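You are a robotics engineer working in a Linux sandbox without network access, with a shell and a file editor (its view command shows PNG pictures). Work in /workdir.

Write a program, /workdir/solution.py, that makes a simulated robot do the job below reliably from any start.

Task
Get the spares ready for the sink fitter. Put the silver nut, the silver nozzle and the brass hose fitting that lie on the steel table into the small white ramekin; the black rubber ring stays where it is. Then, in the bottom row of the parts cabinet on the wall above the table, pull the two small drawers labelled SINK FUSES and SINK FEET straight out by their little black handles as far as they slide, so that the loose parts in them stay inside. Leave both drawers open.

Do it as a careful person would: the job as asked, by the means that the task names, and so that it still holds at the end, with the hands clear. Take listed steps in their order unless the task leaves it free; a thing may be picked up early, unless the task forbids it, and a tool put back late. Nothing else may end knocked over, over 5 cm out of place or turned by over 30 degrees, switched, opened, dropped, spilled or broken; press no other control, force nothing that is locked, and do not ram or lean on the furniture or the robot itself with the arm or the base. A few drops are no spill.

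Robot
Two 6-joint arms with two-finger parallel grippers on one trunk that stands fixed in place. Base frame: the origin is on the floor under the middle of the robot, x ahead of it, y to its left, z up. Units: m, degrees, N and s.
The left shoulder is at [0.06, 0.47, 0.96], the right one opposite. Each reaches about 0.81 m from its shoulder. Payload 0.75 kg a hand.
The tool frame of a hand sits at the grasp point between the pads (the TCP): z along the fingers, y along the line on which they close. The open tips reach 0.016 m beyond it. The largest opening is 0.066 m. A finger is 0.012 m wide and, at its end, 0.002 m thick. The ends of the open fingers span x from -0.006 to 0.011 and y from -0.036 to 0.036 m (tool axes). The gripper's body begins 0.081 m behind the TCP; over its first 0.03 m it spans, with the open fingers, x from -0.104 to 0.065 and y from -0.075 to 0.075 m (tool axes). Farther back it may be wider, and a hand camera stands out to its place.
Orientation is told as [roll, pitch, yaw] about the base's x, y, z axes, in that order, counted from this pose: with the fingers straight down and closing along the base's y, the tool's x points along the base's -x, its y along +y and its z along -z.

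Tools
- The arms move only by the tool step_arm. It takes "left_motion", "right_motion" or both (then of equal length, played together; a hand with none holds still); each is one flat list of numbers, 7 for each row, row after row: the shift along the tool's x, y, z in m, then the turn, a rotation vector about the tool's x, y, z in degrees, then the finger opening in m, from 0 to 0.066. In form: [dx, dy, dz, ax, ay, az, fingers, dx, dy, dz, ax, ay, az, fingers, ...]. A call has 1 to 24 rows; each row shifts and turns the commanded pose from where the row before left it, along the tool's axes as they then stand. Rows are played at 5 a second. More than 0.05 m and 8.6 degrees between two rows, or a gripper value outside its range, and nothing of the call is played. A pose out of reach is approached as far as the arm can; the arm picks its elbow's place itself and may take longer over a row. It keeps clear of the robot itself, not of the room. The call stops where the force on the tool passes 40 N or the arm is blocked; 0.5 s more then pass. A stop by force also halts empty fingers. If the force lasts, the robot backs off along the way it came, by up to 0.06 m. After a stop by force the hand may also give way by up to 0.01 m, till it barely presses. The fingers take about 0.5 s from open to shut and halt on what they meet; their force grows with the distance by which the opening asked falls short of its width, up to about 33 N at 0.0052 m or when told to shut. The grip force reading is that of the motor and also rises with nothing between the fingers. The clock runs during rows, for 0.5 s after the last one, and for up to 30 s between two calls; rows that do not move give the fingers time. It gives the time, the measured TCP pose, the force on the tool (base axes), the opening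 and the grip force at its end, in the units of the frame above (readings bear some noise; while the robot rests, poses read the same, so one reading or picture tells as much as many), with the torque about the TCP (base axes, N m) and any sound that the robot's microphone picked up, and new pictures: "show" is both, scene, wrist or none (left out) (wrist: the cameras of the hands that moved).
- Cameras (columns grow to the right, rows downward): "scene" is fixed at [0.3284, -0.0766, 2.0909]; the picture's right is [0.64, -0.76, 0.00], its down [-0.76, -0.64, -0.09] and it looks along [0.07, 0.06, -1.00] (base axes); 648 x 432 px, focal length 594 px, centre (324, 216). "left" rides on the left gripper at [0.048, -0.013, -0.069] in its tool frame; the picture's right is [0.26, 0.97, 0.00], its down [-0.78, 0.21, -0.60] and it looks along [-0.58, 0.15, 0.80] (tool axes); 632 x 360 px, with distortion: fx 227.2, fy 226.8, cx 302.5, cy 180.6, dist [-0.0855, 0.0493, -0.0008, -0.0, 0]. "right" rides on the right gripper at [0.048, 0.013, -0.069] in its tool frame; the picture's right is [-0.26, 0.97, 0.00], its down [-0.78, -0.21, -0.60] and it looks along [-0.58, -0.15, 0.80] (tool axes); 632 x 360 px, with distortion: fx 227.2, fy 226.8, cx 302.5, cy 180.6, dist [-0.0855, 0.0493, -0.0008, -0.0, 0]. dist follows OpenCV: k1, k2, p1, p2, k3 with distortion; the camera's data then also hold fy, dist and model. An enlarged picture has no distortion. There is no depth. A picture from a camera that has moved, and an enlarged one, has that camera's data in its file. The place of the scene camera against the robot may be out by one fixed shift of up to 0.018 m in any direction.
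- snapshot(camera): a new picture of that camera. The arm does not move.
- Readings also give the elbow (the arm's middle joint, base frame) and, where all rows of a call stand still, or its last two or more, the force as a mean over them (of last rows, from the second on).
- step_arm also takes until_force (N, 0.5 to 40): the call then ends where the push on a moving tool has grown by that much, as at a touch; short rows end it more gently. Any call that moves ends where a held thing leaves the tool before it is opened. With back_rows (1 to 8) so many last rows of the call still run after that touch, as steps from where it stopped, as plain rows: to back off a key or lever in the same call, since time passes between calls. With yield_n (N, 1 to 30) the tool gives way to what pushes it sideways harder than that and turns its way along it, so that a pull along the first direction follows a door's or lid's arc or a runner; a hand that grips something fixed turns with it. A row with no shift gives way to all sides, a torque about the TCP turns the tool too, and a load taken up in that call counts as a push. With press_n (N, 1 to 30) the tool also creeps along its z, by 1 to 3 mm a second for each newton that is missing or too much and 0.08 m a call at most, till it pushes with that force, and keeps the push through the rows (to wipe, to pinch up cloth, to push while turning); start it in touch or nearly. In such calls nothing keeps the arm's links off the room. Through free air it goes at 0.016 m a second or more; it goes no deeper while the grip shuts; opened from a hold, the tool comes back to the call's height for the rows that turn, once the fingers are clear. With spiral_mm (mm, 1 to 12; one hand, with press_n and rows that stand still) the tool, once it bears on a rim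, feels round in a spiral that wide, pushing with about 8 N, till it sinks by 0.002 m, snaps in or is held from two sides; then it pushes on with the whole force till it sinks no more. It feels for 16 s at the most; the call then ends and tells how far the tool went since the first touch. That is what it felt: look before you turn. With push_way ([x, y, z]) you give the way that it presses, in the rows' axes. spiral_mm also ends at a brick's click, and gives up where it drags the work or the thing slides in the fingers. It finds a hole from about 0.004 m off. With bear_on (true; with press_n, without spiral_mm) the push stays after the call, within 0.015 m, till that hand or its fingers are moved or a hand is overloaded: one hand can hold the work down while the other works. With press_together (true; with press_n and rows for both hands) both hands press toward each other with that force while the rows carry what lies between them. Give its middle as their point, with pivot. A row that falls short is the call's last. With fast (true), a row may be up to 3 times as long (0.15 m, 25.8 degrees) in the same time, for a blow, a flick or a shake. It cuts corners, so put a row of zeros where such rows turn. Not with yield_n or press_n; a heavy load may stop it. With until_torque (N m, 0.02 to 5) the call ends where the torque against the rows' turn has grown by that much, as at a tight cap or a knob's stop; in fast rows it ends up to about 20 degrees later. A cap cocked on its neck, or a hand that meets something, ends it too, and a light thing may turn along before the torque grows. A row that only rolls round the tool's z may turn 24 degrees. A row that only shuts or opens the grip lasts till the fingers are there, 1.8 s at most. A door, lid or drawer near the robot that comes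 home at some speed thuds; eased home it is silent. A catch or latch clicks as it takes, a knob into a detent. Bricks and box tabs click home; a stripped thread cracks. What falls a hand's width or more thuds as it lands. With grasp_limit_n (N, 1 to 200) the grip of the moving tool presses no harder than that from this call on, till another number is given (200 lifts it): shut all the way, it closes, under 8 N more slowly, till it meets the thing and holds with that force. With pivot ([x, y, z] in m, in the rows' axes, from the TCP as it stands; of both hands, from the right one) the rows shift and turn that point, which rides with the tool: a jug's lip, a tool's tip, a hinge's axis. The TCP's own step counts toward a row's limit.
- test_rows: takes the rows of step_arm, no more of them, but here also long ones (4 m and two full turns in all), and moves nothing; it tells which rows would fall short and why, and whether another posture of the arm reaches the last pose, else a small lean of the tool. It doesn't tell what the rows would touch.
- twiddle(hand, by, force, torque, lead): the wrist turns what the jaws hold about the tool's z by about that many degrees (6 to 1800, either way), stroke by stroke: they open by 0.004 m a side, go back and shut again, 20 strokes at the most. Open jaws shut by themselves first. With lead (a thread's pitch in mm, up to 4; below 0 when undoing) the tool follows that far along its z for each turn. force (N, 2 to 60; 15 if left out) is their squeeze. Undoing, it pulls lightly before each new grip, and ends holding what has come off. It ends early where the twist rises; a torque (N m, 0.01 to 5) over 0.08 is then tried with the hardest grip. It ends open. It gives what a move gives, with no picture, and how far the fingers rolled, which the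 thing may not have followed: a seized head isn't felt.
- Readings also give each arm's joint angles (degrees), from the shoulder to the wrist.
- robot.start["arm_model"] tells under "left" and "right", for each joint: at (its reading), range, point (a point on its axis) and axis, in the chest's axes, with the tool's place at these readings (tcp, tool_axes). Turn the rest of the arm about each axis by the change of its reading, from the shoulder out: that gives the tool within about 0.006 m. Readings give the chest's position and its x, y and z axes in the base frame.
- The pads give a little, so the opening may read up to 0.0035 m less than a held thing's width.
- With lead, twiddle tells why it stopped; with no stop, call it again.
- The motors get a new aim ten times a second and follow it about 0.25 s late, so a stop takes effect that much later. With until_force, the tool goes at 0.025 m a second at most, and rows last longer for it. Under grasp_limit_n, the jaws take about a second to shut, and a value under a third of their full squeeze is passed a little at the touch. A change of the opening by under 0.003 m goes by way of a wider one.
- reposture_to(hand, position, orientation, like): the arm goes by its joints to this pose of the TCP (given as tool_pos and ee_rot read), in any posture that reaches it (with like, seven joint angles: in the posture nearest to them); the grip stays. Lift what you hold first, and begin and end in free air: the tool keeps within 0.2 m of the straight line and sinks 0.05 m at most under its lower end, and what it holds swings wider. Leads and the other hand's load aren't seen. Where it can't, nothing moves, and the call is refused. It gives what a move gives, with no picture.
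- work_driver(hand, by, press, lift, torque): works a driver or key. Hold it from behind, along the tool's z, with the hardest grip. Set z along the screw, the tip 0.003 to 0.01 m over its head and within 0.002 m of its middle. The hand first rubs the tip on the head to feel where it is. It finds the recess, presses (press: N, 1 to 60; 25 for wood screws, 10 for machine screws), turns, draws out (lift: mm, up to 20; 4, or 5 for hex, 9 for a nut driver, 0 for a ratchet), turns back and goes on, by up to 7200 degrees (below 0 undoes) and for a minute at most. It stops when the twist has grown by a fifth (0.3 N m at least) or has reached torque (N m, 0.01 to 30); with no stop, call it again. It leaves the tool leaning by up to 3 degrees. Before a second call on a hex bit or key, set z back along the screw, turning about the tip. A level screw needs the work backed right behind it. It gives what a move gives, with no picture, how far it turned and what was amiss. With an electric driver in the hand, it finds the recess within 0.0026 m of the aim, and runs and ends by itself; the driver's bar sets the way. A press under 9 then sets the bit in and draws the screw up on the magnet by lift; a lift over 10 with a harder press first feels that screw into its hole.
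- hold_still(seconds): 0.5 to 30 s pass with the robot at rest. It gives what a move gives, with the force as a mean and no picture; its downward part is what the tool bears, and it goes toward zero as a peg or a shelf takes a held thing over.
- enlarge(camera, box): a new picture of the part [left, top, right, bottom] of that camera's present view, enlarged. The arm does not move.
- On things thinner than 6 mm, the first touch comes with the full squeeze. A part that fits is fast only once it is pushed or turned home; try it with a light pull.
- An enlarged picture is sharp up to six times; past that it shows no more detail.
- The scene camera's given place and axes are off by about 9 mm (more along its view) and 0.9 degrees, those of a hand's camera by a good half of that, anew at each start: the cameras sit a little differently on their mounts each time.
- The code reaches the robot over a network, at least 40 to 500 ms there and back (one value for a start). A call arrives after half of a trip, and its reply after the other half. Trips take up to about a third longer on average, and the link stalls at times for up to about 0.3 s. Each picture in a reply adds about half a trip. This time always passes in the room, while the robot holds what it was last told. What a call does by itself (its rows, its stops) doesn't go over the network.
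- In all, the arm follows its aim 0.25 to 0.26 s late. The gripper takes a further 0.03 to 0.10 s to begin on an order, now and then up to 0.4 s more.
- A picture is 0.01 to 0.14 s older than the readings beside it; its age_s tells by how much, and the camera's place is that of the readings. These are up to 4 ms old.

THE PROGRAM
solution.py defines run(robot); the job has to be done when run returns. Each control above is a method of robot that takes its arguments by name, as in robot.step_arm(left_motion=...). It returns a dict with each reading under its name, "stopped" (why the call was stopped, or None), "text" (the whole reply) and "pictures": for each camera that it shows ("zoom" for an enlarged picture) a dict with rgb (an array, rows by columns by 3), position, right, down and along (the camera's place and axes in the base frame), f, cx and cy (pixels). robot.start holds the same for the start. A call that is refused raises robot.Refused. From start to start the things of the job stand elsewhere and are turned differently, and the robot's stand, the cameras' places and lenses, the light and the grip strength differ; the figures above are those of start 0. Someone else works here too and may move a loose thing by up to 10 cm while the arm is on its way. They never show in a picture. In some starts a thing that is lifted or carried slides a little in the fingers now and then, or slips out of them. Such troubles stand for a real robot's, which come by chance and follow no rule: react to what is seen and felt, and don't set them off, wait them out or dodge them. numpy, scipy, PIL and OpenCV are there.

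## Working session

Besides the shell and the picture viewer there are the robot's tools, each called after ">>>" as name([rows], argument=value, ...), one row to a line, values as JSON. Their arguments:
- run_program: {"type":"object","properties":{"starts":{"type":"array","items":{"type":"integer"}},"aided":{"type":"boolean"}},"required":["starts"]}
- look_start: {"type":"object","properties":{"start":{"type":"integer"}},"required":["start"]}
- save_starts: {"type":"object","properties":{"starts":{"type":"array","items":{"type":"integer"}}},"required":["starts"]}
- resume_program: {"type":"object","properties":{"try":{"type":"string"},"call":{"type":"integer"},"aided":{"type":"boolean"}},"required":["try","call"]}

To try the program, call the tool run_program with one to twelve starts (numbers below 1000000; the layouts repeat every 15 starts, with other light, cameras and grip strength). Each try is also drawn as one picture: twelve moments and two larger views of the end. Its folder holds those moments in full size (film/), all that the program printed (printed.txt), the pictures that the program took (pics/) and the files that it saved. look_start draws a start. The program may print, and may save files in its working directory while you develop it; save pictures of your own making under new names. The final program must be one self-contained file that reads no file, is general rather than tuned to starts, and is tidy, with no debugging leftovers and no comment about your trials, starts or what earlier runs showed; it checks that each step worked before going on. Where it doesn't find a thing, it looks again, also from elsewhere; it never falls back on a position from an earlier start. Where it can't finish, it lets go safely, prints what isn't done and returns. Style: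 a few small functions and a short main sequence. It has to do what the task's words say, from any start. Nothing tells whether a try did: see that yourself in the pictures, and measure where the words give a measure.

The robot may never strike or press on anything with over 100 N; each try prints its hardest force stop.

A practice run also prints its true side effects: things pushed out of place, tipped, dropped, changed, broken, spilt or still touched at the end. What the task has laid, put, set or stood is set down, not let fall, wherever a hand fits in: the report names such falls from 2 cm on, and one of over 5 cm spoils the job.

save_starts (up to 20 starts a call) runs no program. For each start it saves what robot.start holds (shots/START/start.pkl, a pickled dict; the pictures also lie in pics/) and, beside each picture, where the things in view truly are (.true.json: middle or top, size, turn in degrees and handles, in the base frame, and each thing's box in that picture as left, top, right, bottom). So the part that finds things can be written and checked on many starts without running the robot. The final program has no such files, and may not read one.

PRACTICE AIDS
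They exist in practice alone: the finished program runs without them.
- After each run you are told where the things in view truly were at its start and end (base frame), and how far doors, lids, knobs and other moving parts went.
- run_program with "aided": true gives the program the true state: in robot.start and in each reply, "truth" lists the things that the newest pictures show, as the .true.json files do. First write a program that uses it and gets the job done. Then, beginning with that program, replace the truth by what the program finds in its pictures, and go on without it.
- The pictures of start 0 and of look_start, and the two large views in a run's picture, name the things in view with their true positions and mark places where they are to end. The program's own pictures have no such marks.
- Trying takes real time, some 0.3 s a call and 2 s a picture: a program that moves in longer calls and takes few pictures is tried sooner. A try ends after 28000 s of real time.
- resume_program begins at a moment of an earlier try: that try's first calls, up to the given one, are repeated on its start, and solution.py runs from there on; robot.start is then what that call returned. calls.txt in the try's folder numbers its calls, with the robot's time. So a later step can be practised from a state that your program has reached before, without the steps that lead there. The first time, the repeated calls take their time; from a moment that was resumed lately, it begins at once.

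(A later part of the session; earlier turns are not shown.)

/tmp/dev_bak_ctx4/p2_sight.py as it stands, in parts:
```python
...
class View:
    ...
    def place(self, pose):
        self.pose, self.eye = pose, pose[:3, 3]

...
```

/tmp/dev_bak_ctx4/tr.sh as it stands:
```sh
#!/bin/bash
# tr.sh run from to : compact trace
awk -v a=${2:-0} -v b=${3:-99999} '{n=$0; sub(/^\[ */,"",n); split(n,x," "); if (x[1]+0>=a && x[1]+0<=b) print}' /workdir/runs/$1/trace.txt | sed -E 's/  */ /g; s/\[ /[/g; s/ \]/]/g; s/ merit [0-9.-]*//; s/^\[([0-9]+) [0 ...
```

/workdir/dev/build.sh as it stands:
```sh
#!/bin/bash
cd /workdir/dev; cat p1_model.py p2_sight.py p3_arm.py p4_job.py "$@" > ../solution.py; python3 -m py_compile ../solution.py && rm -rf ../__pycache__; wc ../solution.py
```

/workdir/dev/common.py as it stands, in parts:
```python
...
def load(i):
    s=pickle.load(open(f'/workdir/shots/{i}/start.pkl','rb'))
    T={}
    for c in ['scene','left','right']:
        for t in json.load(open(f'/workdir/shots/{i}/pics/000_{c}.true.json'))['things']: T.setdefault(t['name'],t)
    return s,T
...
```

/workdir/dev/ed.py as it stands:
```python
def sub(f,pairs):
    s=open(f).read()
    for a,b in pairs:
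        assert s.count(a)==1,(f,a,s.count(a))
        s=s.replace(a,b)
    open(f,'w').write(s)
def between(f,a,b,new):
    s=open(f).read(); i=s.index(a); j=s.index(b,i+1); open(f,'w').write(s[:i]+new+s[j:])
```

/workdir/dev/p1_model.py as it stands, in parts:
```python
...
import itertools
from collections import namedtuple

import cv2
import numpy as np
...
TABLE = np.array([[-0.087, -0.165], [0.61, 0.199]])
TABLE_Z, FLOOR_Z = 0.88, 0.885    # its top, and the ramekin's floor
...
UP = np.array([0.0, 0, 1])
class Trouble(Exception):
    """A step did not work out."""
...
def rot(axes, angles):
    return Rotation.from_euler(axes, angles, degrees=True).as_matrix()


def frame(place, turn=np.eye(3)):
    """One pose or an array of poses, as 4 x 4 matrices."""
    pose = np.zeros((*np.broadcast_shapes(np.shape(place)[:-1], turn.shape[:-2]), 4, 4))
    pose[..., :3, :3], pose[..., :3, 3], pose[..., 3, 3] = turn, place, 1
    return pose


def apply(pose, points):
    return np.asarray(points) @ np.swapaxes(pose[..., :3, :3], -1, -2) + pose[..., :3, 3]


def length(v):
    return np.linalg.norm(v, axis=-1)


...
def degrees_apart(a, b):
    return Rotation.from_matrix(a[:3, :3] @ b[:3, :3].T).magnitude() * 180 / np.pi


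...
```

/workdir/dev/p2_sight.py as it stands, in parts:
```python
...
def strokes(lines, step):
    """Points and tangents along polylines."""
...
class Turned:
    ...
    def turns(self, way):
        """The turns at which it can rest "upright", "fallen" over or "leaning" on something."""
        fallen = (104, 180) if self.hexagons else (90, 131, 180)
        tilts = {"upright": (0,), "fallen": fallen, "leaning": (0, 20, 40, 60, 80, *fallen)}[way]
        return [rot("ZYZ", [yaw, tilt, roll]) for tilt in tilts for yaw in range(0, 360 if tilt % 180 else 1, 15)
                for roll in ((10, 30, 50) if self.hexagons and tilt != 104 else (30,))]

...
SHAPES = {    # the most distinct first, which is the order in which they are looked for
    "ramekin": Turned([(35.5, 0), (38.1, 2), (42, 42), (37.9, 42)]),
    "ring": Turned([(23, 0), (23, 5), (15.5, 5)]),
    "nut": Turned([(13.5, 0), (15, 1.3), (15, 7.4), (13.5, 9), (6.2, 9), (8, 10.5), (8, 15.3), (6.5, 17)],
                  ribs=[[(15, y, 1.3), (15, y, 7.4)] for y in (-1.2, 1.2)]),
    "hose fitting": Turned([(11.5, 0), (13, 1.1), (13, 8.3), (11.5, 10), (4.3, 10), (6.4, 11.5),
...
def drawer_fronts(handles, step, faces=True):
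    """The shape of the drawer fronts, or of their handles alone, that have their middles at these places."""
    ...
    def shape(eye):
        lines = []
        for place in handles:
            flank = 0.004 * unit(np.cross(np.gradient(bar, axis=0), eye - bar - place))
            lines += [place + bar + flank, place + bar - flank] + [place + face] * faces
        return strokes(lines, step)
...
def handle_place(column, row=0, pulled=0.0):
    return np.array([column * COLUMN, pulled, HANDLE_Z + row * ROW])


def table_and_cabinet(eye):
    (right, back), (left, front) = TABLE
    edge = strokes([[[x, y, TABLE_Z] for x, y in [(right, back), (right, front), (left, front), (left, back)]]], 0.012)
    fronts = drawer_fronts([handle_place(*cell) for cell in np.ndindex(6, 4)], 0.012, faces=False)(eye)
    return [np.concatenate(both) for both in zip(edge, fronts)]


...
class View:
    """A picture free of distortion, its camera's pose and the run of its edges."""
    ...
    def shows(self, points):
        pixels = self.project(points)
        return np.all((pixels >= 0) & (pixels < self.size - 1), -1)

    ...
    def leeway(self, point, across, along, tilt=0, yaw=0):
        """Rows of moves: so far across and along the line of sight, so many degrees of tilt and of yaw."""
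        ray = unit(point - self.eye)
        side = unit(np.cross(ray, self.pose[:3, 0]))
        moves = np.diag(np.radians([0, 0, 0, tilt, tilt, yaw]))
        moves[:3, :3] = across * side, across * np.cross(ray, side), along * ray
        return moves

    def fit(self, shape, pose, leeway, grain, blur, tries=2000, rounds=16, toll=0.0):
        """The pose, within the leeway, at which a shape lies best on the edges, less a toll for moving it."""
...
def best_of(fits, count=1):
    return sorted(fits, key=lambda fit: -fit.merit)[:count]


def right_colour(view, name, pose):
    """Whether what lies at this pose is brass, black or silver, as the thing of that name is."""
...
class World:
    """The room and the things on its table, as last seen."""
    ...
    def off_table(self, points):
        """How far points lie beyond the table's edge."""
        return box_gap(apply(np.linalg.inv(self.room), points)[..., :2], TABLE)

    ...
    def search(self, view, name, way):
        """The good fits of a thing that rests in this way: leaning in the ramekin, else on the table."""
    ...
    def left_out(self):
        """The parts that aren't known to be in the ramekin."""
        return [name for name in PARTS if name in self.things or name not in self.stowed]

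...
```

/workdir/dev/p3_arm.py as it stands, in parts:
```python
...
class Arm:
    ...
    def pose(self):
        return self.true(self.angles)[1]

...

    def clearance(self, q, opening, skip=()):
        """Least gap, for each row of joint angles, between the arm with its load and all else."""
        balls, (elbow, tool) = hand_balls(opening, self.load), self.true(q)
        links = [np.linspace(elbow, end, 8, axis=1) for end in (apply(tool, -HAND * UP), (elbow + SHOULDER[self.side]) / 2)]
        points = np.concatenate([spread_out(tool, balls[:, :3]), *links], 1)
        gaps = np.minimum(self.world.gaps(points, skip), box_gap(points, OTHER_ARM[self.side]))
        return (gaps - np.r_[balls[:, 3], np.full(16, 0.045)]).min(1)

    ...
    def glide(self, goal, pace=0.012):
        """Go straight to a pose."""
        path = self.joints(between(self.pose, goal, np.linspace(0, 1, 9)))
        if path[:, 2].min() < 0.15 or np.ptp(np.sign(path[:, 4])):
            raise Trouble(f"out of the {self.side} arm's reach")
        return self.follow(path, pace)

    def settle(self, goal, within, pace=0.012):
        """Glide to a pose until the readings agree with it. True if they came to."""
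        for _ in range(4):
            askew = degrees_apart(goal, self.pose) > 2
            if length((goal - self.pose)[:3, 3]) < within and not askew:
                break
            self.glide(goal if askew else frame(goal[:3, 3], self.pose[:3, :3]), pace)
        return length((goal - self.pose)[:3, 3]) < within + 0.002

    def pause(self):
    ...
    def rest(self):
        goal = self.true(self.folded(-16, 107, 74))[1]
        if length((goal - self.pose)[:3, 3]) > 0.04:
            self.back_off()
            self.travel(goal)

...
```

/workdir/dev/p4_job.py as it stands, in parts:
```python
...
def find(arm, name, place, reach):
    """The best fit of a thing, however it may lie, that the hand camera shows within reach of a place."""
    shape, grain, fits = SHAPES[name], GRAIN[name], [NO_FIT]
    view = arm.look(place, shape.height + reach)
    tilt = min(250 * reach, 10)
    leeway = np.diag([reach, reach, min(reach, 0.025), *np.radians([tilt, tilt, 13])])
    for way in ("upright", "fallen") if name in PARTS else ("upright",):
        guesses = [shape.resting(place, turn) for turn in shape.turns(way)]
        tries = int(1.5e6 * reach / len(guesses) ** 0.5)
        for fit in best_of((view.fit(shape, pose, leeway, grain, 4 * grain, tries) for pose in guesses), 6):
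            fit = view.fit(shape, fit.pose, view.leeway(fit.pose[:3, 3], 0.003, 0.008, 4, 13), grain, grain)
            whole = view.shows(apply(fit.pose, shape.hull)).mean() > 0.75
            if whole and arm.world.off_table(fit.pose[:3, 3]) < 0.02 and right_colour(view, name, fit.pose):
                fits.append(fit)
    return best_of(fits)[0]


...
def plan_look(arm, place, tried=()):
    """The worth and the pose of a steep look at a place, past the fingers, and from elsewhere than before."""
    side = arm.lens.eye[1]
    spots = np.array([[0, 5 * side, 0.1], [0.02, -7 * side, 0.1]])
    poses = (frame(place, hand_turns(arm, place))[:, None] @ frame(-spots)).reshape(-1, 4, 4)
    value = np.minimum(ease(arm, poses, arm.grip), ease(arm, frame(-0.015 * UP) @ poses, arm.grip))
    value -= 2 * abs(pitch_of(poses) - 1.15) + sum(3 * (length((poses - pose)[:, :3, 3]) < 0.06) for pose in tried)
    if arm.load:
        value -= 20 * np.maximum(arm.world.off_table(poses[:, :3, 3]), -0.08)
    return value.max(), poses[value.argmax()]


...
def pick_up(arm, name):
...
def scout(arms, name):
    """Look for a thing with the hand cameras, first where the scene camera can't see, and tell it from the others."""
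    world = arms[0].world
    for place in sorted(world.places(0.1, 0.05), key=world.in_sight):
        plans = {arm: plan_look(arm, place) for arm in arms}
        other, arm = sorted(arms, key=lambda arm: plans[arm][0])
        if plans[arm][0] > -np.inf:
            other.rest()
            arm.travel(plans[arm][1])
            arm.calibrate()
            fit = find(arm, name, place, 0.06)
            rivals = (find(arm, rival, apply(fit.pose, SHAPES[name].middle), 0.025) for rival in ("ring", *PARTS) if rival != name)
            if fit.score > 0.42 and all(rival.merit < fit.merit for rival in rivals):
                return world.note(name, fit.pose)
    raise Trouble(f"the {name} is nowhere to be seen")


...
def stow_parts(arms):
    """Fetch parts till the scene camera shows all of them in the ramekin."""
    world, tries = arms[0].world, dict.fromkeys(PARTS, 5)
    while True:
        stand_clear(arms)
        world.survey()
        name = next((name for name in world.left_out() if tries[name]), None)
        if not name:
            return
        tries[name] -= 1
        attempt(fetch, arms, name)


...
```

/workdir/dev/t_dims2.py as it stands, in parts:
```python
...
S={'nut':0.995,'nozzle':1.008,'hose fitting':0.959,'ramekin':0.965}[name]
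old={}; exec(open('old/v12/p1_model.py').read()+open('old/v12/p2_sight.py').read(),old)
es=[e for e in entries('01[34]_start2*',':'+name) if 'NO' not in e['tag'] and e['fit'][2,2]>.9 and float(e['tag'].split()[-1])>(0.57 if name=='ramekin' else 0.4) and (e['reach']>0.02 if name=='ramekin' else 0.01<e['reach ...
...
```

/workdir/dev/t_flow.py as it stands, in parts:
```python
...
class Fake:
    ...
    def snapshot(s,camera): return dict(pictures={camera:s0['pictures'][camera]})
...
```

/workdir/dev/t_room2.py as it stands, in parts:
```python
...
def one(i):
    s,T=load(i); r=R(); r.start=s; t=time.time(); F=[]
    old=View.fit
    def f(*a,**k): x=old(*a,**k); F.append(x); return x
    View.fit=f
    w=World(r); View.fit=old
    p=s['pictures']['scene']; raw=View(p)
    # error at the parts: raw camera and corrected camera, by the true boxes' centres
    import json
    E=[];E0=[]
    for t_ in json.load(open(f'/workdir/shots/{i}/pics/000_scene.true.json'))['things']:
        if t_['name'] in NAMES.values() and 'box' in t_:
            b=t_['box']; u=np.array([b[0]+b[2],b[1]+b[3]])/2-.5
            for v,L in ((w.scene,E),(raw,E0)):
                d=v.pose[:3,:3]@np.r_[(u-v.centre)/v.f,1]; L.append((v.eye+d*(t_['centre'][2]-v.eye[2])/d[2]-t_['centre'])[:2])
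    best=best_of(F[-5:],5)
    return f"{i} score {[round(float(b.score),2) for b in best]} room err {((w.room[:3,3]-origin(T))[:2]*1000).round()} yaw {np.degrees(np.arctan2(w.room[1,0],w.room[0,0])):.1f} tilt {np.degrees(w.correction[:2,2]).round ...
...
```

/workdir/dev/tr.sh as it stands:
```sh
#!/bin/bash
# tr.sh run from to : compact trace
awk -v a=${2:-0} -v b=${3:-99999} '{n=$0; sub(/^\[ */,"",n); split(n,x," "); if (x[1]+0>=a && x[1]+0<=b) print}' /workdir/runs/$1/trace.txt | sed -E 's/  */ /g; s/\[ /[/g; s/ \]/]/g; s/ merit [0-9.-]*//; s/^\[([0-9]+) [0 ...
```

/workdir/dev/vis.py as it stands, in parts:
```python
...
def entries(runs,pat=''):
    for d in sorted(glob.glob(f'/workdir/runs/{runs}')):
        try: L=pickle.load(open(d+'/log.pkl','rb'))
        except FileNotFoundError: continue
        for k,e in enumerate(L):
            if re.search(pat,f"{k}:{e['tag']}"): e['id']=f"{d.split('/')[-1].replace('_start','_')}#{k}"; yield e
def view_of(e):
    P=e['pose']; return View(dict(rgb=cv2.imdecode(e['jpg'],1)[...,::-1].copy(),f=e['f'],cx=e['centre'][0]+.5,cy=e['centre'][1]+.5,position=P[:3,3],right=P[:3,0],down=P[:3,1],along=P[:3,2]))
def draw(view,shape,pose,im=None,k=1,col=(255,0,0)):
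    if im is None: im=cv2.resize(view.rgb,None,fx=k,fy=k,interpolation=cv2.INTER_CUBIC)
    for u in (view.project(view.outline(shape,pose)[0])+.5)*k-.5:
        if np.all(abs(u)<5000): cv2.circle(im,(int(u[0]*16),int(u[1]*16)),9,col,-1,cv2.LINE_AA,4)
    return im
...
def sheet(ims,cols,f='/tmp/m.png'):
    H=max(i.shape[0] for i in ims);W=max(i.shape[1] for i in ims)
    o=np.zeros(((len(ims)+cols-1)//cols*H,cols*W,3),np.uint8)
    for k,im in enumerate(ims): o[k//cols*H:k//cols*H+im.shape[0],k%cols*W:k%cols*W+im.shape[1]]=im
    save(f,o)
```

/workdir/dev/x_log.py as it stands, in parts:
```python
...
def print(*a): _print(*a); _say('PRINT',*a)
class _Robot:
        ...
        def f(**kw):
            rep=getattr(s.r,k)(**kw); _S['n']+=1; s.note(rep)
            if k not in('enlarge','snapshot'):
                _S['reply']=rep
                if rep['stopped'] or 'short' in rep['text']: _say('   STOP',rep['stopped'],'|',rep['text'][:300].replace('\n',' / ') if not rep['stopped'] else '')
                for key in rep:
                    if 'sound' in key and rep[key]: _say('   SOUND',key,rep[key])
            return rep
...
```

```bash
cd /workdir/dev; ./tr.sh 019_start282 20 60 | grep -vE 'pause|settle' | cut -c1-190; grep -H 'fingers 0.0000' ../runs/019*/trace.txt | sed -E 's/  */ /g; s/..\/runs\///; s/trace.txt//' | cut -c1-80 | awk '{print}' | python3 -c "
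import sys,re,numpy as np
for l in sys.stdin:
    v=[float(x) for x in re.search(r'moved \[([^\]]*)',l).group(1).split()]
    if np.linalg.norm(v)>1.6: print(l.strip())"; grep -h 'LETGO' ../runs/019*/trace.txt | sed -E 's/  */ /g' | cut -c10-130
```

```text
21 track#4 nut r8 score 0.58 shift [2.1 0.2 0.7] tilt 0.6
24 track#5 nut r4 score 0.55 shift [1.1 0.4 0.2] tilt 0.5
27 track#6 nut r4 score 0.57 shift [-0.1 -0.2 -0.1] tilt 0.6
28 fingers 0.0000 moved [-1.1 1 0.4] lead [2.9 1.4 6.7] F [-7.5, -3.2, -0.2] w 0.0145 bend 102
29 picked offsets [0 -0.4 -0.2 0.9 -1.9 1.6] shift [-15 -6.4 -1.4]
29 ## FAULT ['ramekin', 'nut', [0.0, 0.03]]
29 == put_in_ramekin right []
29 release plan fall 6 slot [9 17.9] held [16.4 -0.1 23.2] at [483.5 83.1 921.6] pitch 40 q [49 61 41 19 33 -27]
29 detour via [5 -4 -2 -21 0 3] least gap 10
30 travel right at [481.1 78.3 964.9] pitch 40 q [49 58 39 17 38 -25] miss [1.4 -1.5 -2] lead [-1.6 3.9 7] F [-21.3, -22.8, -2.9] w 0.0144 bend 39
31 find#7 ramekin r20 score 0.40 NONE shift [19.1 -22.3 -2.3] tilt 8.4
32 find#8 ramekin r60 score 0.32 NONE shift [50.8 -9.2 -17] tilt 12.8
32 spot False offsets [0 -0.4 -0.2 0.9 -1.9 1.6] shift [-15 -6.4 -1.4]
32 detour via [0 -2 3 -5 -5 1] least gap 20
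33 travel right at [487.8 -13.6 987.6] pitch 60 q [47 52 35 -4 65 4] miss [-1.2 0.6 -3.8] lead [0.6 -0.9 32.6] F [4.1, 3.5, -8.9] w 0.0144 bend 36
34 find#9 ramekin r20 score 0.33 shift [-0.6 -26 -4.1] tilt 2.3
35 find#10 ramekin r60 score 0.55 NONE shift [-2 -32.9 2.3] tilt 1.0
35 spot False offsets [0 -0.4 -0.2 0.9 -1.9 1.6] shift [-15 -6.4 -1.4]
37 travel right at [135.8 -218.3 1059.3] pitch 73 q [70 -16 107 0 74 -0] miss [-2.2 -2.8 6.1] lead [-1.9 -1.8 4] F [5.2, 12.3, 5.8] w 0.0144 bend 107
45 survey#11 cpu 5s rame 0.59 e[-8 -5]; ring 0.54; hose 0.51 e[-5 -6]; nozz 0.60 e[-5 -6]
47 travel right at [476.7 -39.8 991.6] pitch 65 q [48 50 37 -8 71 16] miss [1.8 -2.7 -9.5] lead [3.1 2 4.5] F [-20.4, -21.3, -6.1] w 0.0144 bend 38
48 find#12 ramekin r20 score 0.77 shift [-3.2 -2.4 1.4] tilt 1.4
48 spot True offsets [-0.1 -0.1 -0 0.6 -2.6 2.2] shift [-15.9 -4.3 0.1]
49 load#13 nut r10 score 0.55 shift [-0.8 -1 -1.2] tilt 13.4
49 release plan fall 2 slot [12.6 12.8] held [18.9 -0.2 23.5] at [487.8 52 918.6] pitch 45 q [50 57 47 1 34 -4]
49 detour via [5 -7 14 -18 -17 6] least gap 19
50 travel right at [484.2 48.4 965.6] pitch 45 q [50 53 44 1 40 -4] miss [-2 -0.7 -5.4] lead [2.5 1.8 5.3] F [-19.6, -22.9, -3.2] w 0.0144 bend 44
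53 track#14 ramekin r10 score 0.43 shift [3.8 -0.8 2] tilt 0.7
56 lower miss [-0.3 -2.1 -0.8] lead [0.2 1.3 15.3] F [12.1, 15.1, 2.9] w 0.0144 bend 46
56 LETGO nut believed [11.6 10] gap 1 tilt 7 true [12 8] gap 0 tilt 7
57 fingers 0.0234 moved [0.2 -0.2 -1.1] lead [-0 1.5 16.4] F [12.5, 15.5, 2.5] w 0.0231 bend 47
59 travel right at [136.3 -215.6 1058.9] pitch 72 q [70 -16 107 -0 74 -0] miss [-4.3 0.1 11.1] lead [-0.2 -3.5 3.9] F [5.3, 11.7, 6.2] w 0.0231 bend 106
019_start273/:[124 213.4] fingers 0.0000 moved [-1.2 1. -0.6] lead [ 0.4 -1.2 15
019_start280/:[ 68 105.4] fingers 0.0000 moved [ 6.8 8.6 -0.5] lead [-18.6 6.6 -
019_start284/:[ 24 41.9] fingers 0.0000 moved [2.6 0.2 0.8] lead [1.5 2.9 7. ] F
019_start284/:[ 91 178.7] fingers 0.0000 moved [ 1.6 -0.5 -0.3] lead [1.4 2.2 9.
019_start284/:[117 243.9] fingers 0.0000 moved [ 2.5 -0.9 -0.3] lead [-0.2 2. 6.
1] LETGO nut believed [15.5 -6.4] gap 1 tilt 1 true [15. -7.] gap 1 tilt 1
9] LETGO nozzle believed [-9.7 13.5] gap 14 tilt 75 true [-10. 14.] gap 13 tilt 75
0] LETGO hose fitting believed [ 7.9 10.1] gap 23 tilt 100 true [ 7. 10.] gap 11 tilt 103
9] LETGO nut believed [ 19.3 -10.4] gap 4 tilt 7 true [14. -9.] gap 4 tilt 7
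0] LETGO nozzle believed [ 17.9 -13.1] gap 15 tilt 5 true [ 17. -13.] gap 15 tilt 6
1] LETGO hose fitting believed [-13.2 -6.5] gap 25 tilt 83 true [-13. -5.] gap 22 tilt 83
0] LETGO nut believed [16.3 8.1] gap 7 tilt 4 true [15. 7.] gap 8 tilt 5
9] LETGO hose fitting believed [ 9.1 16.5] gap 22 tilt 98 true [ 7. 15.] gap 14 tilt 98
2] LETGO nut believed [14.8 -7.4] gap 3 tilt 1 true [12. -6.] gap 4 tilt 1
3] LETGO nozzle believed [-15.9 14.4] gap 1 tilt 19 true [-15. 12.] gap 0 tilt 19
8] LETGO hose fitting believed [-10.2 -16.7] gap 11 tilt 6 true [-12. -15.] gap 9 tilt 5
7] LETGO nut believed [11.6 10. ] gap 1 tilt 7 true [12. 8.] gap 0 tilt 7
0] LETGO nozzle believed [ -5.6 -19.8] gap 1 tilt 6 true [ -5. -20.] gap 1 tilt 5
5] LETGO hose fitting believed [-20.8 4.4] gap 9 tilt 5 true [-19. 4.] gap 7 tilt 5
6] LETGO nut believed [11.6 12.6] gap 20 tilt 127 true [10. 12.] gap 14 tilt 126
```

```bash
cd /workdir/dev; python3 - <<'E'
from ed import *
sub('p2_sight.py',[
("for roll in ((10, 30, 50) if self.hexagons and tilt != 104 else (30,))]","for roll in ((10, 30, 50) if self.hexagons else (0,))]"),
])
sub('p3_arm.py',[
('''        """Glide to a pose until the readings agree with it. True if they came to."""
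        for _ in range(4):
            askew = degrees_apart(goal, self.pose) > 2
            if length((goal - self.pose)[:3, 3]) < within and not askew:
                break
            self.glide(goal if askew else frame(goal[:3, 3], self.pose[:3, :3]), pace)
        return length((goal - self.pose)[:3, 3]) < within + 0.002
''','''        """Glide to a pose until the readings agree with it."""
        for _ in range(4):
            askew = degrees_apart(goal, self.pose) > 2
            if length((goal - self.pose)[:3, 3]) < within and not askew:
                return
            if not self.glide(goal if askew else frame(goal[:3, 3], self.pose[:3, :3])):
                break
        if length((goal - self.pose)[:3, 3]) > within + 0.008:
            raise Trouble(f"the {self.side} hand is held up")
'''),
("def settle(self, goal, within, pace=0.012):","def settle(self, goal, within):"),
])
sub('p4_job.py',[
('''    """The best fit of a thing, however it may lie, that the hand camera shows within reach of a place."""''',
 '''    """The best fit of a thing, however it may lie, within reach of a place; it scores nothing if it is half out of view."""'''),
('''            whole = view.shows(apply(fit.pose, shape.hull)).mean() > 0.75
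            if whole and arm.world.off_table(fit.pose[:3, 3]) < 0.02 and right_colour(view, name, fit.pose):
                fits.append(fit)
''','''            shown = view.shows(apply(fit.pose, shape.hull)).mean()
            if shown > 0.3 and arm.world.off_table(fit.pose[:3, 3]) < 0.02 and right_colour(view, name, fit.pose):
                fits.append(fit if shown > 0.75 else fit._replace(score=0))
'''),
('''    """The worth and the pose of a steep look at a place, past the fingers, and from elsewhere than before."""
    side = arm.lens.eye[1]
    spots = np.array([[0, 5 * side, 0.1], [0.02, -7 * side, 0.1]])
''','''    """The worth and the pose of a steep look at a place, past the fingers; from elsewhere and from farther than before."""
    side = arm.lens.eye[1]
    spots = np.array([[x, y, 0.1 + 0.03 * len(tried)] for x, y in ((0, 5 * side), (0.02, -7 * side))])
'''),
('''    other.rest()
    pick_up(arm, name)
    try:
        if releases''','''    other.rest()
    with arm.on_trial():
        pick_up(arm, name)
    try:
        if releases'''),
('''        name = next((name for name in world.left_out() if tries[name]), None)
        if not name:
            return
''','''        name = max(world.left_out(), key=tries.get, default=None)
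        if not tries.get(name):
            return
'''),
('"""Fetch parts till the scene camera shows all of them in the ramekin."""','"""Fetch the parts in turn till the scene camera shows none of them left out of the ramekin."""'),
])
sub('p3_arm.py',[
('''    def clearance(self, q''','''    @contextmanager
    def on_trial(self):
        """If a step fails, draw back and forget the bearings taken in it, as they may have been the cause."""
        trusted = self.offsets, self.shift, self.bearings[:]
        try:
            yield
        except Trouble:
            self.rest()
            self.offsets, self.shift, self.bearings = trusted
            raise

    def clearance(self, q'''),
])
sub('p1_model.py',[("from collections import namedtuple\n","from collections import namedtuple\nfrom contextlib import contextmanager\n")])
E
grep -n 'settle(' p?_*.py; sleep 200; cat /tmp/room_all.txt | wc -l
```

```text
p3_arm.py:137:    def settle(self, goal, within):
p4_job.py:55:    arm.settle(goal, within)
p4_job.py:429:        arm.settle(handle_grip(world, column, back, out), within)
p4_job.py:431:    arm.settle(handle_grip(world, column), 0.002)
88
```

```bash
cd /workdir/dev; export OMP_NUM_THREADS=1 OPENBLAS_NUM_THREADS=1; python3 - <<'E'
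import re,numpy as np
R=[]
for l in open('/tmp/room_all.txt'):
    i=int(l.split()[0]); sc=eval(re.search(r'score (\[.*?\])',l).group(1)); f=lambda k:np.array(re.search(k+r' \[(.*?)\]',l).group(1).split(),float)
    R.append((i,sc,np.linalg.norm(f('corrected')),np.linalg.norm(f('corrected')-f('room err')),float(re.search(r'dz (\S+)',l).group(1)),float(re.search(r'yaw (\S+)',l).group(1))))
print('worst',[(r[0],round(r[2])) for r in sorted(R,key=lambda r:-r[2])[:8]])
print('diff',[(r[0],round(r[3])) for r in sorted(R,key=lambda r:-r[3])[:5]])
print('low',[(r[0],r[1]) for r in sorted(R,key=lambda r:r[1][0])[:6]])
print('agree<2',[(r[0],r[1]) for r in R if r[1][1]<r[1][0]-0.04])
print('dz',np.percentile([r[4] for r in R],[0,5,50,95,100]),'yaw',np.percentile([r[5] for r in R],[0,5,50,95,100]))
E
cat > t_find.py <<'E'
# replays logged hand-camera finds with the present code; prints those that differ
import sys; sys.path.insert(0,'/workdir/dev')
from vis import *
class A: pass
n=0
for e in entries(sys.argv[1],'find'):
    v=view_of(e); a=A(); a.look=lambda *x:v; a.world=World.__new__(World); a.world.room=e['room']; sh=SHAPES[e['name']]
    t=time.time(); f=find(a,e['name'],apply(e['guess'],sh.middle),e['reach']); n+=1
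    d=length(apply(f.pose,sh.middle)-apply(e['fit'],sh.middle))*1000; old=0 if 'NO' in e['tag'] else float(e['tag'].split()[-1])
    if abs(old-f.score)>0.06 or (old>0.36 and d>3): print(e['id'],e['tag'],f"r{e['reach']*1000:.0f} -> {f.score:.2f} d {d:.0f} tilt {np.degrees(np.arccos(min(1,f.pose[2,2]))):.0f} was {np.degrees(np.arccos(min(1,e['fit'][2,2]))):.0f} {time.time()-t:.1f}s",flush=True)
print(n)
E
timeout 550 python3 t_find.py '01[79]*'
```

```text
worst [(18, 29), (321, 28), (319, 26), (12, 21), (322, 21), (311, 19), (340, 18), (357, 18)]
diff [(321, 105), (351, 4), (6, 4), (18, 4), (280, 3)]
low [(321, [0.39, 0.36, 0.32, 0.15, 0.08]), (306, [0.45, 0.45, 0.28, 0.18, 0.18]), (309, [0.46, 0.45, 0.45, 0.19, 0.15]), (325, [0.51, 0.51, 0.49, 0.23, 0.21]), (324, [0.52, 0.52, 0.5, 0.23, 0.2]), (334, [0.52, 0.52, 0.51, 0.21, 0.17])]
agree<2 []
dz [-23.   -11.65   9.    24.3   36.  ] yaw [43.6   44.035 44.85  45.865 46.4  ]
017_243#2 find nut 0.56 r40 -> 0.62 d 2 tilt 4 was 4 1.5s
019_271#40 find hose fitting 0.36 r20 -> 0.52 d 1 tilt 103 was 104 1.7s
019_271#43 find hose fitting 0.45 r50 -> 0.53 d 1 tilt 107 was 105 2.3s
019_271#44 find hose fitting 0.46 r60 -> 0.53 d 1 tilt 107 was 106 2.5s
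019_271#50 find ramekin 0.44 r60 -> 0.43 d 4 tilt 6 was 9 0.1s
019_280#5 find nut 0.49 r50 -> 0.00 d 31 tilt 0 was 142 1.7s
019_280#23 find ramekin 0.35 r60 -> 0.42 d 11 tilt 7 was 5 0.2s
019_282#9 find ramekin 0.33 r20 -> 0.22 d 1 tilt 2 was 2 0.1s
019_282#24 find ramekin 0.18 r60 -> 0.00 d 74 tilt 6 was 7 0.1s
019_284#7 find nut 0.63 r20 -> 0.60 d 5 tilt 131 was 132 1.4s
153
```

```bash
cd /workdir/dev; export OMP_NUM_THREADS=1 OPENBLAS_NUM_THREADS=1; python3 - <<'E'
from ed import *
between('p2_sight.py','def table_and_cabinet(eye):','# ---------------------------------------------------------------- seeing','''def table_and_handles(table_step, handle_step):
    """The shape of the table's edge and the cabinet's handles; the finer its step, the more each counts."""
    (right, back), (left, front) = TABLE
    edge = strokes([[[x, y, TABLE_Z] for x, y in [(right, back), (right, front), (left, front), (left, back)]]], table_step)
    handles = drawer_fronts([handle_place(*cell) for cell in np.ndindex(6, 4)], handle_step, faces=False)
    return lambda eye: [np.concatenate(both) for both in zip(edge, handles(eye))]


''')
between('p2_sight.py','''        for reply in (self.robot.start, None, None):''','''            if fit.score > 0.27:''','''        coarse, fine = table_and_handles(0.006, 0.02), table_and_handles(0.012, 0.012)
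        guesses = [frame([0.6, 0, 0], rot("z", yaw)) @ frame([-0.2, 0, 0]) for yaw in range(0, 181, 5)]
        for reply in (self.robot.start, None, None):
            picture = (reply or self.robot.snapshot(camera="scene"))["pictures"]["scene"]
            view = View(picture)
            rough = [view.fit(coarse, pose, np.diag([0.25, 0.25, 0.01, 0, 0, 0.05]), 0.002, 0.008, 16000, 8) for pose in guesses]
            fit, = best_of(view.fit(fine, fit.pose, view.leeway(fit.pose[:3, 3] + UP, 0.025, 0.06, 3, 3), 0.001, 0.006, 10000, 30, 0.05)
                           for fit in best_of(rough, 8))
''')
E
sed -i 's/best_of(F\[-5:\],5)/best_of(F[-8:],5)/; s/Pool(4)/Pool(2)/' t_room2.py
cat > t_room5.py <<'E'
import re,numpy as np
R=[]
for l in open('/tmp/room_all.txt'):
    i=int(l.split()[0]); sc=eval(re.search(r'score (\[.*?\])',l).group(1)); f=lambda k:np.array(re.search(k+r' \[(.*?)\]',l).group(1).split(),float)
    R.append((i,sc,np.linalg.norm(f('corrected')),np.linalg.norm(f('corrected')-f('room err')),float(re.search(r'dz (\S+)',l).group(1)),float(re.search(r'yaw (\S+)',l).group(1))))
print(len(R),'worst',[(r[0],round(r[2])) for r in sorted(R,key=lambda r:-r[2])[:8]])
print('diff',[(r[0],round(r[3])) for r in sorted(R,key=lambda r:-r[3])[:5]])
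print('low',[(r[0],r[1]) for r in sorted(R,key=lambda r:r[1][0])[:6]])
print('agree<2',[(r[0],r[1]) for r in R if r[1][1]<r[1][0]-0.04])
print('dz',np.percentile([r[4] for r in R],[0,5,50,95,100]),'yaw',np.percentile([r[5] for r in R],[0,5,50,95,100]))
E
time timeout 570 python3 t_room2.py $(ls ../shots) > /tmp/room_all.txt; python3 t_room5.py
```

```text
88 worst [(18, 28), (319, 26), (321, 26), (322, 21), (12, 21), (357, 20), (311, 19), (340, 18)]
diff [(6, 4), (18, 4), (330, 4), (306, 3), (325, 3)]
low [(321, [0.41, 0.4, 0.39, 0.19, 0.16]), (306, [0.45, 0.45, 0.28, 0.18, 0.15]), (309, [0.46, 0.45, 0.45, 0.25, 0.23]), (325, [0.51, 0.51, 0.2, 0.16, 0.15]), (324, [0.52, 0.52, 0.49, 0.19, 0.18]), (334, [0.52, 0.52, 0.5, 0.21, 0.17])]
agree<2 []
dz [-23.   -11.65   9.    24.3   35.  ] yaw [43.5   44.035 44.8   45.865 46.4  ]
real	4m50.030s
user	8m57.955s
sys	0m14.196s
```

>>> save_starts(starts=[360,361,362,363,364,365,366,367,368,369,370,371,372,373,374,375,376,377,378,379])

```text
shots/360: start.pkl, pics/000_scene.true.json, pics/000_right.true.json, pics/000_left.true.json
shots/361: start.pkl, pics/000_scene.true.json, pics/000_right.true.json, pics/000_left.true.json
shots/362: start.pkl, pics/000_scene.true.json, pics/000_right.true.json, pics/000_left.true.json
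shots/363: start.pkl, pics/000_scene.true.json, pics/000_right.true.json, pics/000_left.true.json
shots/364: start.pkl, pics/000_scene.true.json, pics/000_right.true.json, pics/000_left.true.json
shots/365: start.pkl, pics/000_scene.true.json, pics/000_right.true.json, pics/000_left.true.json
shots/366: start.pkl, pics/000_scene.true.json, pics/000_right.true.json, pics/000_left.true.json
shots/367: start.pkl, pics/000_scene.true.json, pics/000_right.true.json, pics/000_left.true.json
shots/368: start.pkl, pics/000_scene.true.json, pics/000_right.true.json, pics/000_left.true.json
shots/369: start.pkl, pics/000_scene.true.json, pics/000_right.true.json, pics/000_left.true.json
shots/370: start.pkl, pics/000_scene.true.json, pics/000_right.true.json, pics/000_left.true.json
shots/371: start.pkl, pics/000_scene.true.json, pics/000_right.true.json, pics/000_left.true.json
shots/372: start.pkl, pics/000_scene.true.json, pics/000_right.true.json, pics/000_left.true.json
shots/373: start.pkl, pics/000_scene.true.json, pics/000_right.true.json, pics/000_left.true.json
shots/374: start.pkl, pics/000_scene.true.json, pics/000_right.true.json, pics/000_left.true.json
shots/375: start.pkl, pics/000_scene.true.json, pics/000_right.true.json, pics/000_left.true.json
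shots/376: start.pkl, pics/000_scene.true.json, pics/000_right.true.json, pics/000_left.true.json
shots/377: start.pkl, pics/000_scene.true.json, pics/000_right.true.json, pics/000_left.true.json
shots/378: start.pkl, pics/000_scene.true.json, pics/000_right.true.json, pics/000_left.true.json
shots/379: start.pkl, pics/000_scene.true.json, pics/000_right.true.json, pics/000_left.true.json
```

>>> save_starts(starts=[380,381,382,383,384,385,386,387,388,389,390,391,392,393,394,395,396,397,398,399])

```text
shots/380: start.pkl, pics/000_scene.true.json, pics/000_right.true.json, pics/000_left.true.json
shots/381: start.pkl, pics/000_scene.true.json, pics/000_right.true.json, pics/000_left.true.json
shots/382: start.pkl, pics/000_scene.true.json, pics/000_right.true.json, pics/000_left.true.json
shots/383: start.pkl, pics/000_scene.true.json, pics/000_right.true.json, pics/000_left.true.json
shots/384: start.pkl, pics/000_scene.true.json, pics/000_right.true.json, pics/000_left.true.json
shots/385: start.pkl, pics/000_scene.true.json, pics/000_right.true.json, pics/000_left.true.json
shots/386: start.pkl, pics/000_scene.true.json, pics/000_right.true.json, pics/000_left.true.json
shots/387: start.pkl, pics/000_scene.true.json, pics/000_right.true.json, pics/000_left.true.json
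shots/388: start.pkl, pics/000_scene.true.json, pics/000_right.true.json, pics/000_left.true.json
shots/389: start.pkl, pics/000_scene.true.json, pics/000_right.true.json, pics/000_left.true.json
shots/390: start.pkl, pics/000_scene.true.json, pics/000_right.true.json, pics/000_left.true.json
shots/391: start.pkl, pics/000_scene.true.json, pics/000_right.true.json, pics/000_left.true.json
shots/392: start.pkl, pics/000_scene.true.json, pics/000_right.true.json, pics/000_left.true.json
shots/393: start.pkl, pics/000_scene.true.json, pics/000_right.true.json, pics/000_left.true.json
shots/394: start.pkl, pics/000_scene.true.json, pics/000_right.true.json, pics/000_left.true.json
shots/395: start.pkl, pics/000_scene.true.json, pics/000_right.true.json, pics/000_left.true.json
shots/396: start.pkl, pics/000_scene.true.json, pics/000_right.true.json, pics/000_left.true.json
shots/397: start.pkl, pics/000_scene.true.json, pics/000_right.true.json, pics/000_left.true.json
shots/398: start.pkl, pics/000_scene.true.json, pics/000_right.true.json, pics/000_left.true.json
shots/399: start.pkl, pics/000_scene.true.json, pics/000_right.true.json, pics/000_left.true.json
```

>>> save_starts(starts=[411,414,426,429,441,444,456,459,471,474,486,489,501,504,516,519,531,534,546,549])

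```text
shots/411: start.pkl, pics/000_scene.true.json, pics/000_right.true.json, pics/000_left.true.json
shots/414: start.pkl, pics/000_scene.true.json, pics/000_right.true.json, pics/000_left.true.json
shots/426: start.pkl, pics/000_scene.true.json, pics/000_right.true.json, pics/000_left.true.json
shots/429: start.pkl, pics/000_scene.true.json, pics/000_right.true.json, pics/000_left.true.json
shots/441: start.pkl, pics/000_scene.true.json, pics/000_right.true.json, pics/000_left.true.json
shots/444: start.pkl, pics/000_scene.true.json, pics/000_right.true.json, pics/000_left.true.json
shots/456: start.pkl, pics/000_scene.true.json, pics/000_right.true.json, pics/000_left.true.json
shots/459: start.pkl, pics/000_scene.true.json, pics/000_right.true.json, pics/000_left.true.json
shots/471: start.pkl, pics/000_scene.true.json, pics/000_right.true.json, pics/000_left.true.json
shots/474: start.pkl, pics/000_scene.true.json, pics/000_right.true.json, pics/000_left.true.json
shots/486: start.pkl, pics/000_scene.true.json, pics/000_right.true.json, pics/000_left.true.json
shots/489: start.pkl, pics/000_scene.true.json, pics/000_right.true.json, pics/000_left.true.json
shots/501: start.pkl, pics/000_scene.true.json, pics/000_right.true.json, pics/000_left.true.json
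shots/504: start.pkl, pics/000_scene.true.json, pics/000_right.true.json, pics/000_left.true.json
shots/516: start.pkl, pics/000_scene.true.json, pics/000_right.true.json, pics/000_left.true.json
shots/519: start.pkl, pics/000_scene.true.json, pics/000_right.true.json, pics/000_left.true.json
shots/531: start.pkl, pics/000_scene.true.json, pics/000_right.true.json, pics/000_left.true.json
shots/534: start.pkl, pics/000_scene.true.json, pics/000_right.true.json, pics/000_left.true.json
shots/546: start.pkl, pics/000_scene.true.json, pics/000_right.true.json, pics/000_left.true.json
shots/549: start.pkl, pics/000_scene.true.json, pics/000_right.true.json, pics/000_left.true.json
```

```bash
cd /workdir/dev; export OMP_NUM_THREADS=1 OPENBLAS_NUM_THREADS=1; timeout 570 python3 t_room2.py $(ls ../shots | awk '$1>=360') > /tmp/room_all.txt; python3 t_room5.py
```

```text
60 worst [(501, 54), (377, 36), (366, 22), (360, 22), (393, 19), (384, 19), (399, 19), (361, 18)]
diff [(361, 8), (377, 8), (369, 5), (456, 5), (384, 4)]
low [(501, [0.29, 0.26, 0.23, 0.23, 0.15]), (531, [0.41, 0.41, 0.37, 0.19, 0.18]), (489, [0.42, 0.39, 0.31, 0.16, 0.16]), (549, [0.42, 0.41, 0.37, 0.18, 0.16]), (441, [0.44, 0.44, 0.26, 0.2, 0.19]), (486, [0.46, 0.45, 0.42, 0.21, 0.19])]
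agree<2 []
dz [-12.    -6.15   8.5   20.1   32.  ] yaw [44.1   44.29  44.9   45.705 46.   ]
```

```bash
cd /workdir/dev; export OMP_NUM_THREADS=1 OPENBLAS_NUM_THREADS=1; grep -E '^(501|377|361|531|489|549) ' /tmp/room_all.txt; cat > /tmp/a.py <<'E'
import sys; sys.path.insert(0,'/workdir/dev')
from vis import *
class R: pass
ims=[]
for i in map(int,sys.argv[1:]):
    s,T=load(i); r=R(); r.start=s; w=World(r); print(i,apply(np.linalg.inv(w.room),w.scene.eye).round(3))
    im=draw(w.scene,table_and_handles(0.012,0.006),w.room,k=1.5)
    ims.append(im)
sheet(ims,2)
E
python3 /tmp/a.py 501 377 361 489
```

```text
361 score [0.55, 0.55, 0.54, 0.24, 0.22] room err [10. -3.] yaw 44.7 tilt [ 0.5 -0.2] dz 9 parts corrected [16. -8.] raw [ 25. -13.]
377 score [0.52, 0.51, 0.49, 0.2, 0.2] room err [ 22. -18.] yaw 45.3 tilt [-0.2  0.3] dz 10 parts corrected [ 28. -23.] raw [ 21. -17.]
489 score [0.42, 0.39, 0.31, 0.16, 0.16] room err [-3. -5.] yaw 44.9 tilt [-0.2 -0.6] dz 19 parts corrected [-2. -5.] raw [ -5. -14.]
501 score [0.29, 0.26, 0.23, 0.23, 0.15] room err [ 36. -42.] yaw 45.4 tilt [-1.5  1.9] dz 13 parts corrected [ 37. -40.] raw [ 8. -2.]
531 score [0.41, 0.41, 0.37, 0.19, 0.18] room err [2. 5.] yaw 45.7 tilt [ 0.5 -0.5] dz 6 parts corrected [1. 6.] raw [11. -4.]
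549 score [0.42, 0.41, 0.37, 0.18, 0.16] room err [-5. -0.] yaw 44.6 tilt [-0.   0.5] dz 14 parts corrected [-3.  1.] raw [-3. 11.]
501 [0.153 0.005 2.033]
377 [-0.071  0.277  2.088]
361 [-0.154  0.279  2.091]
489 [0.298 0.087 2.044]
```

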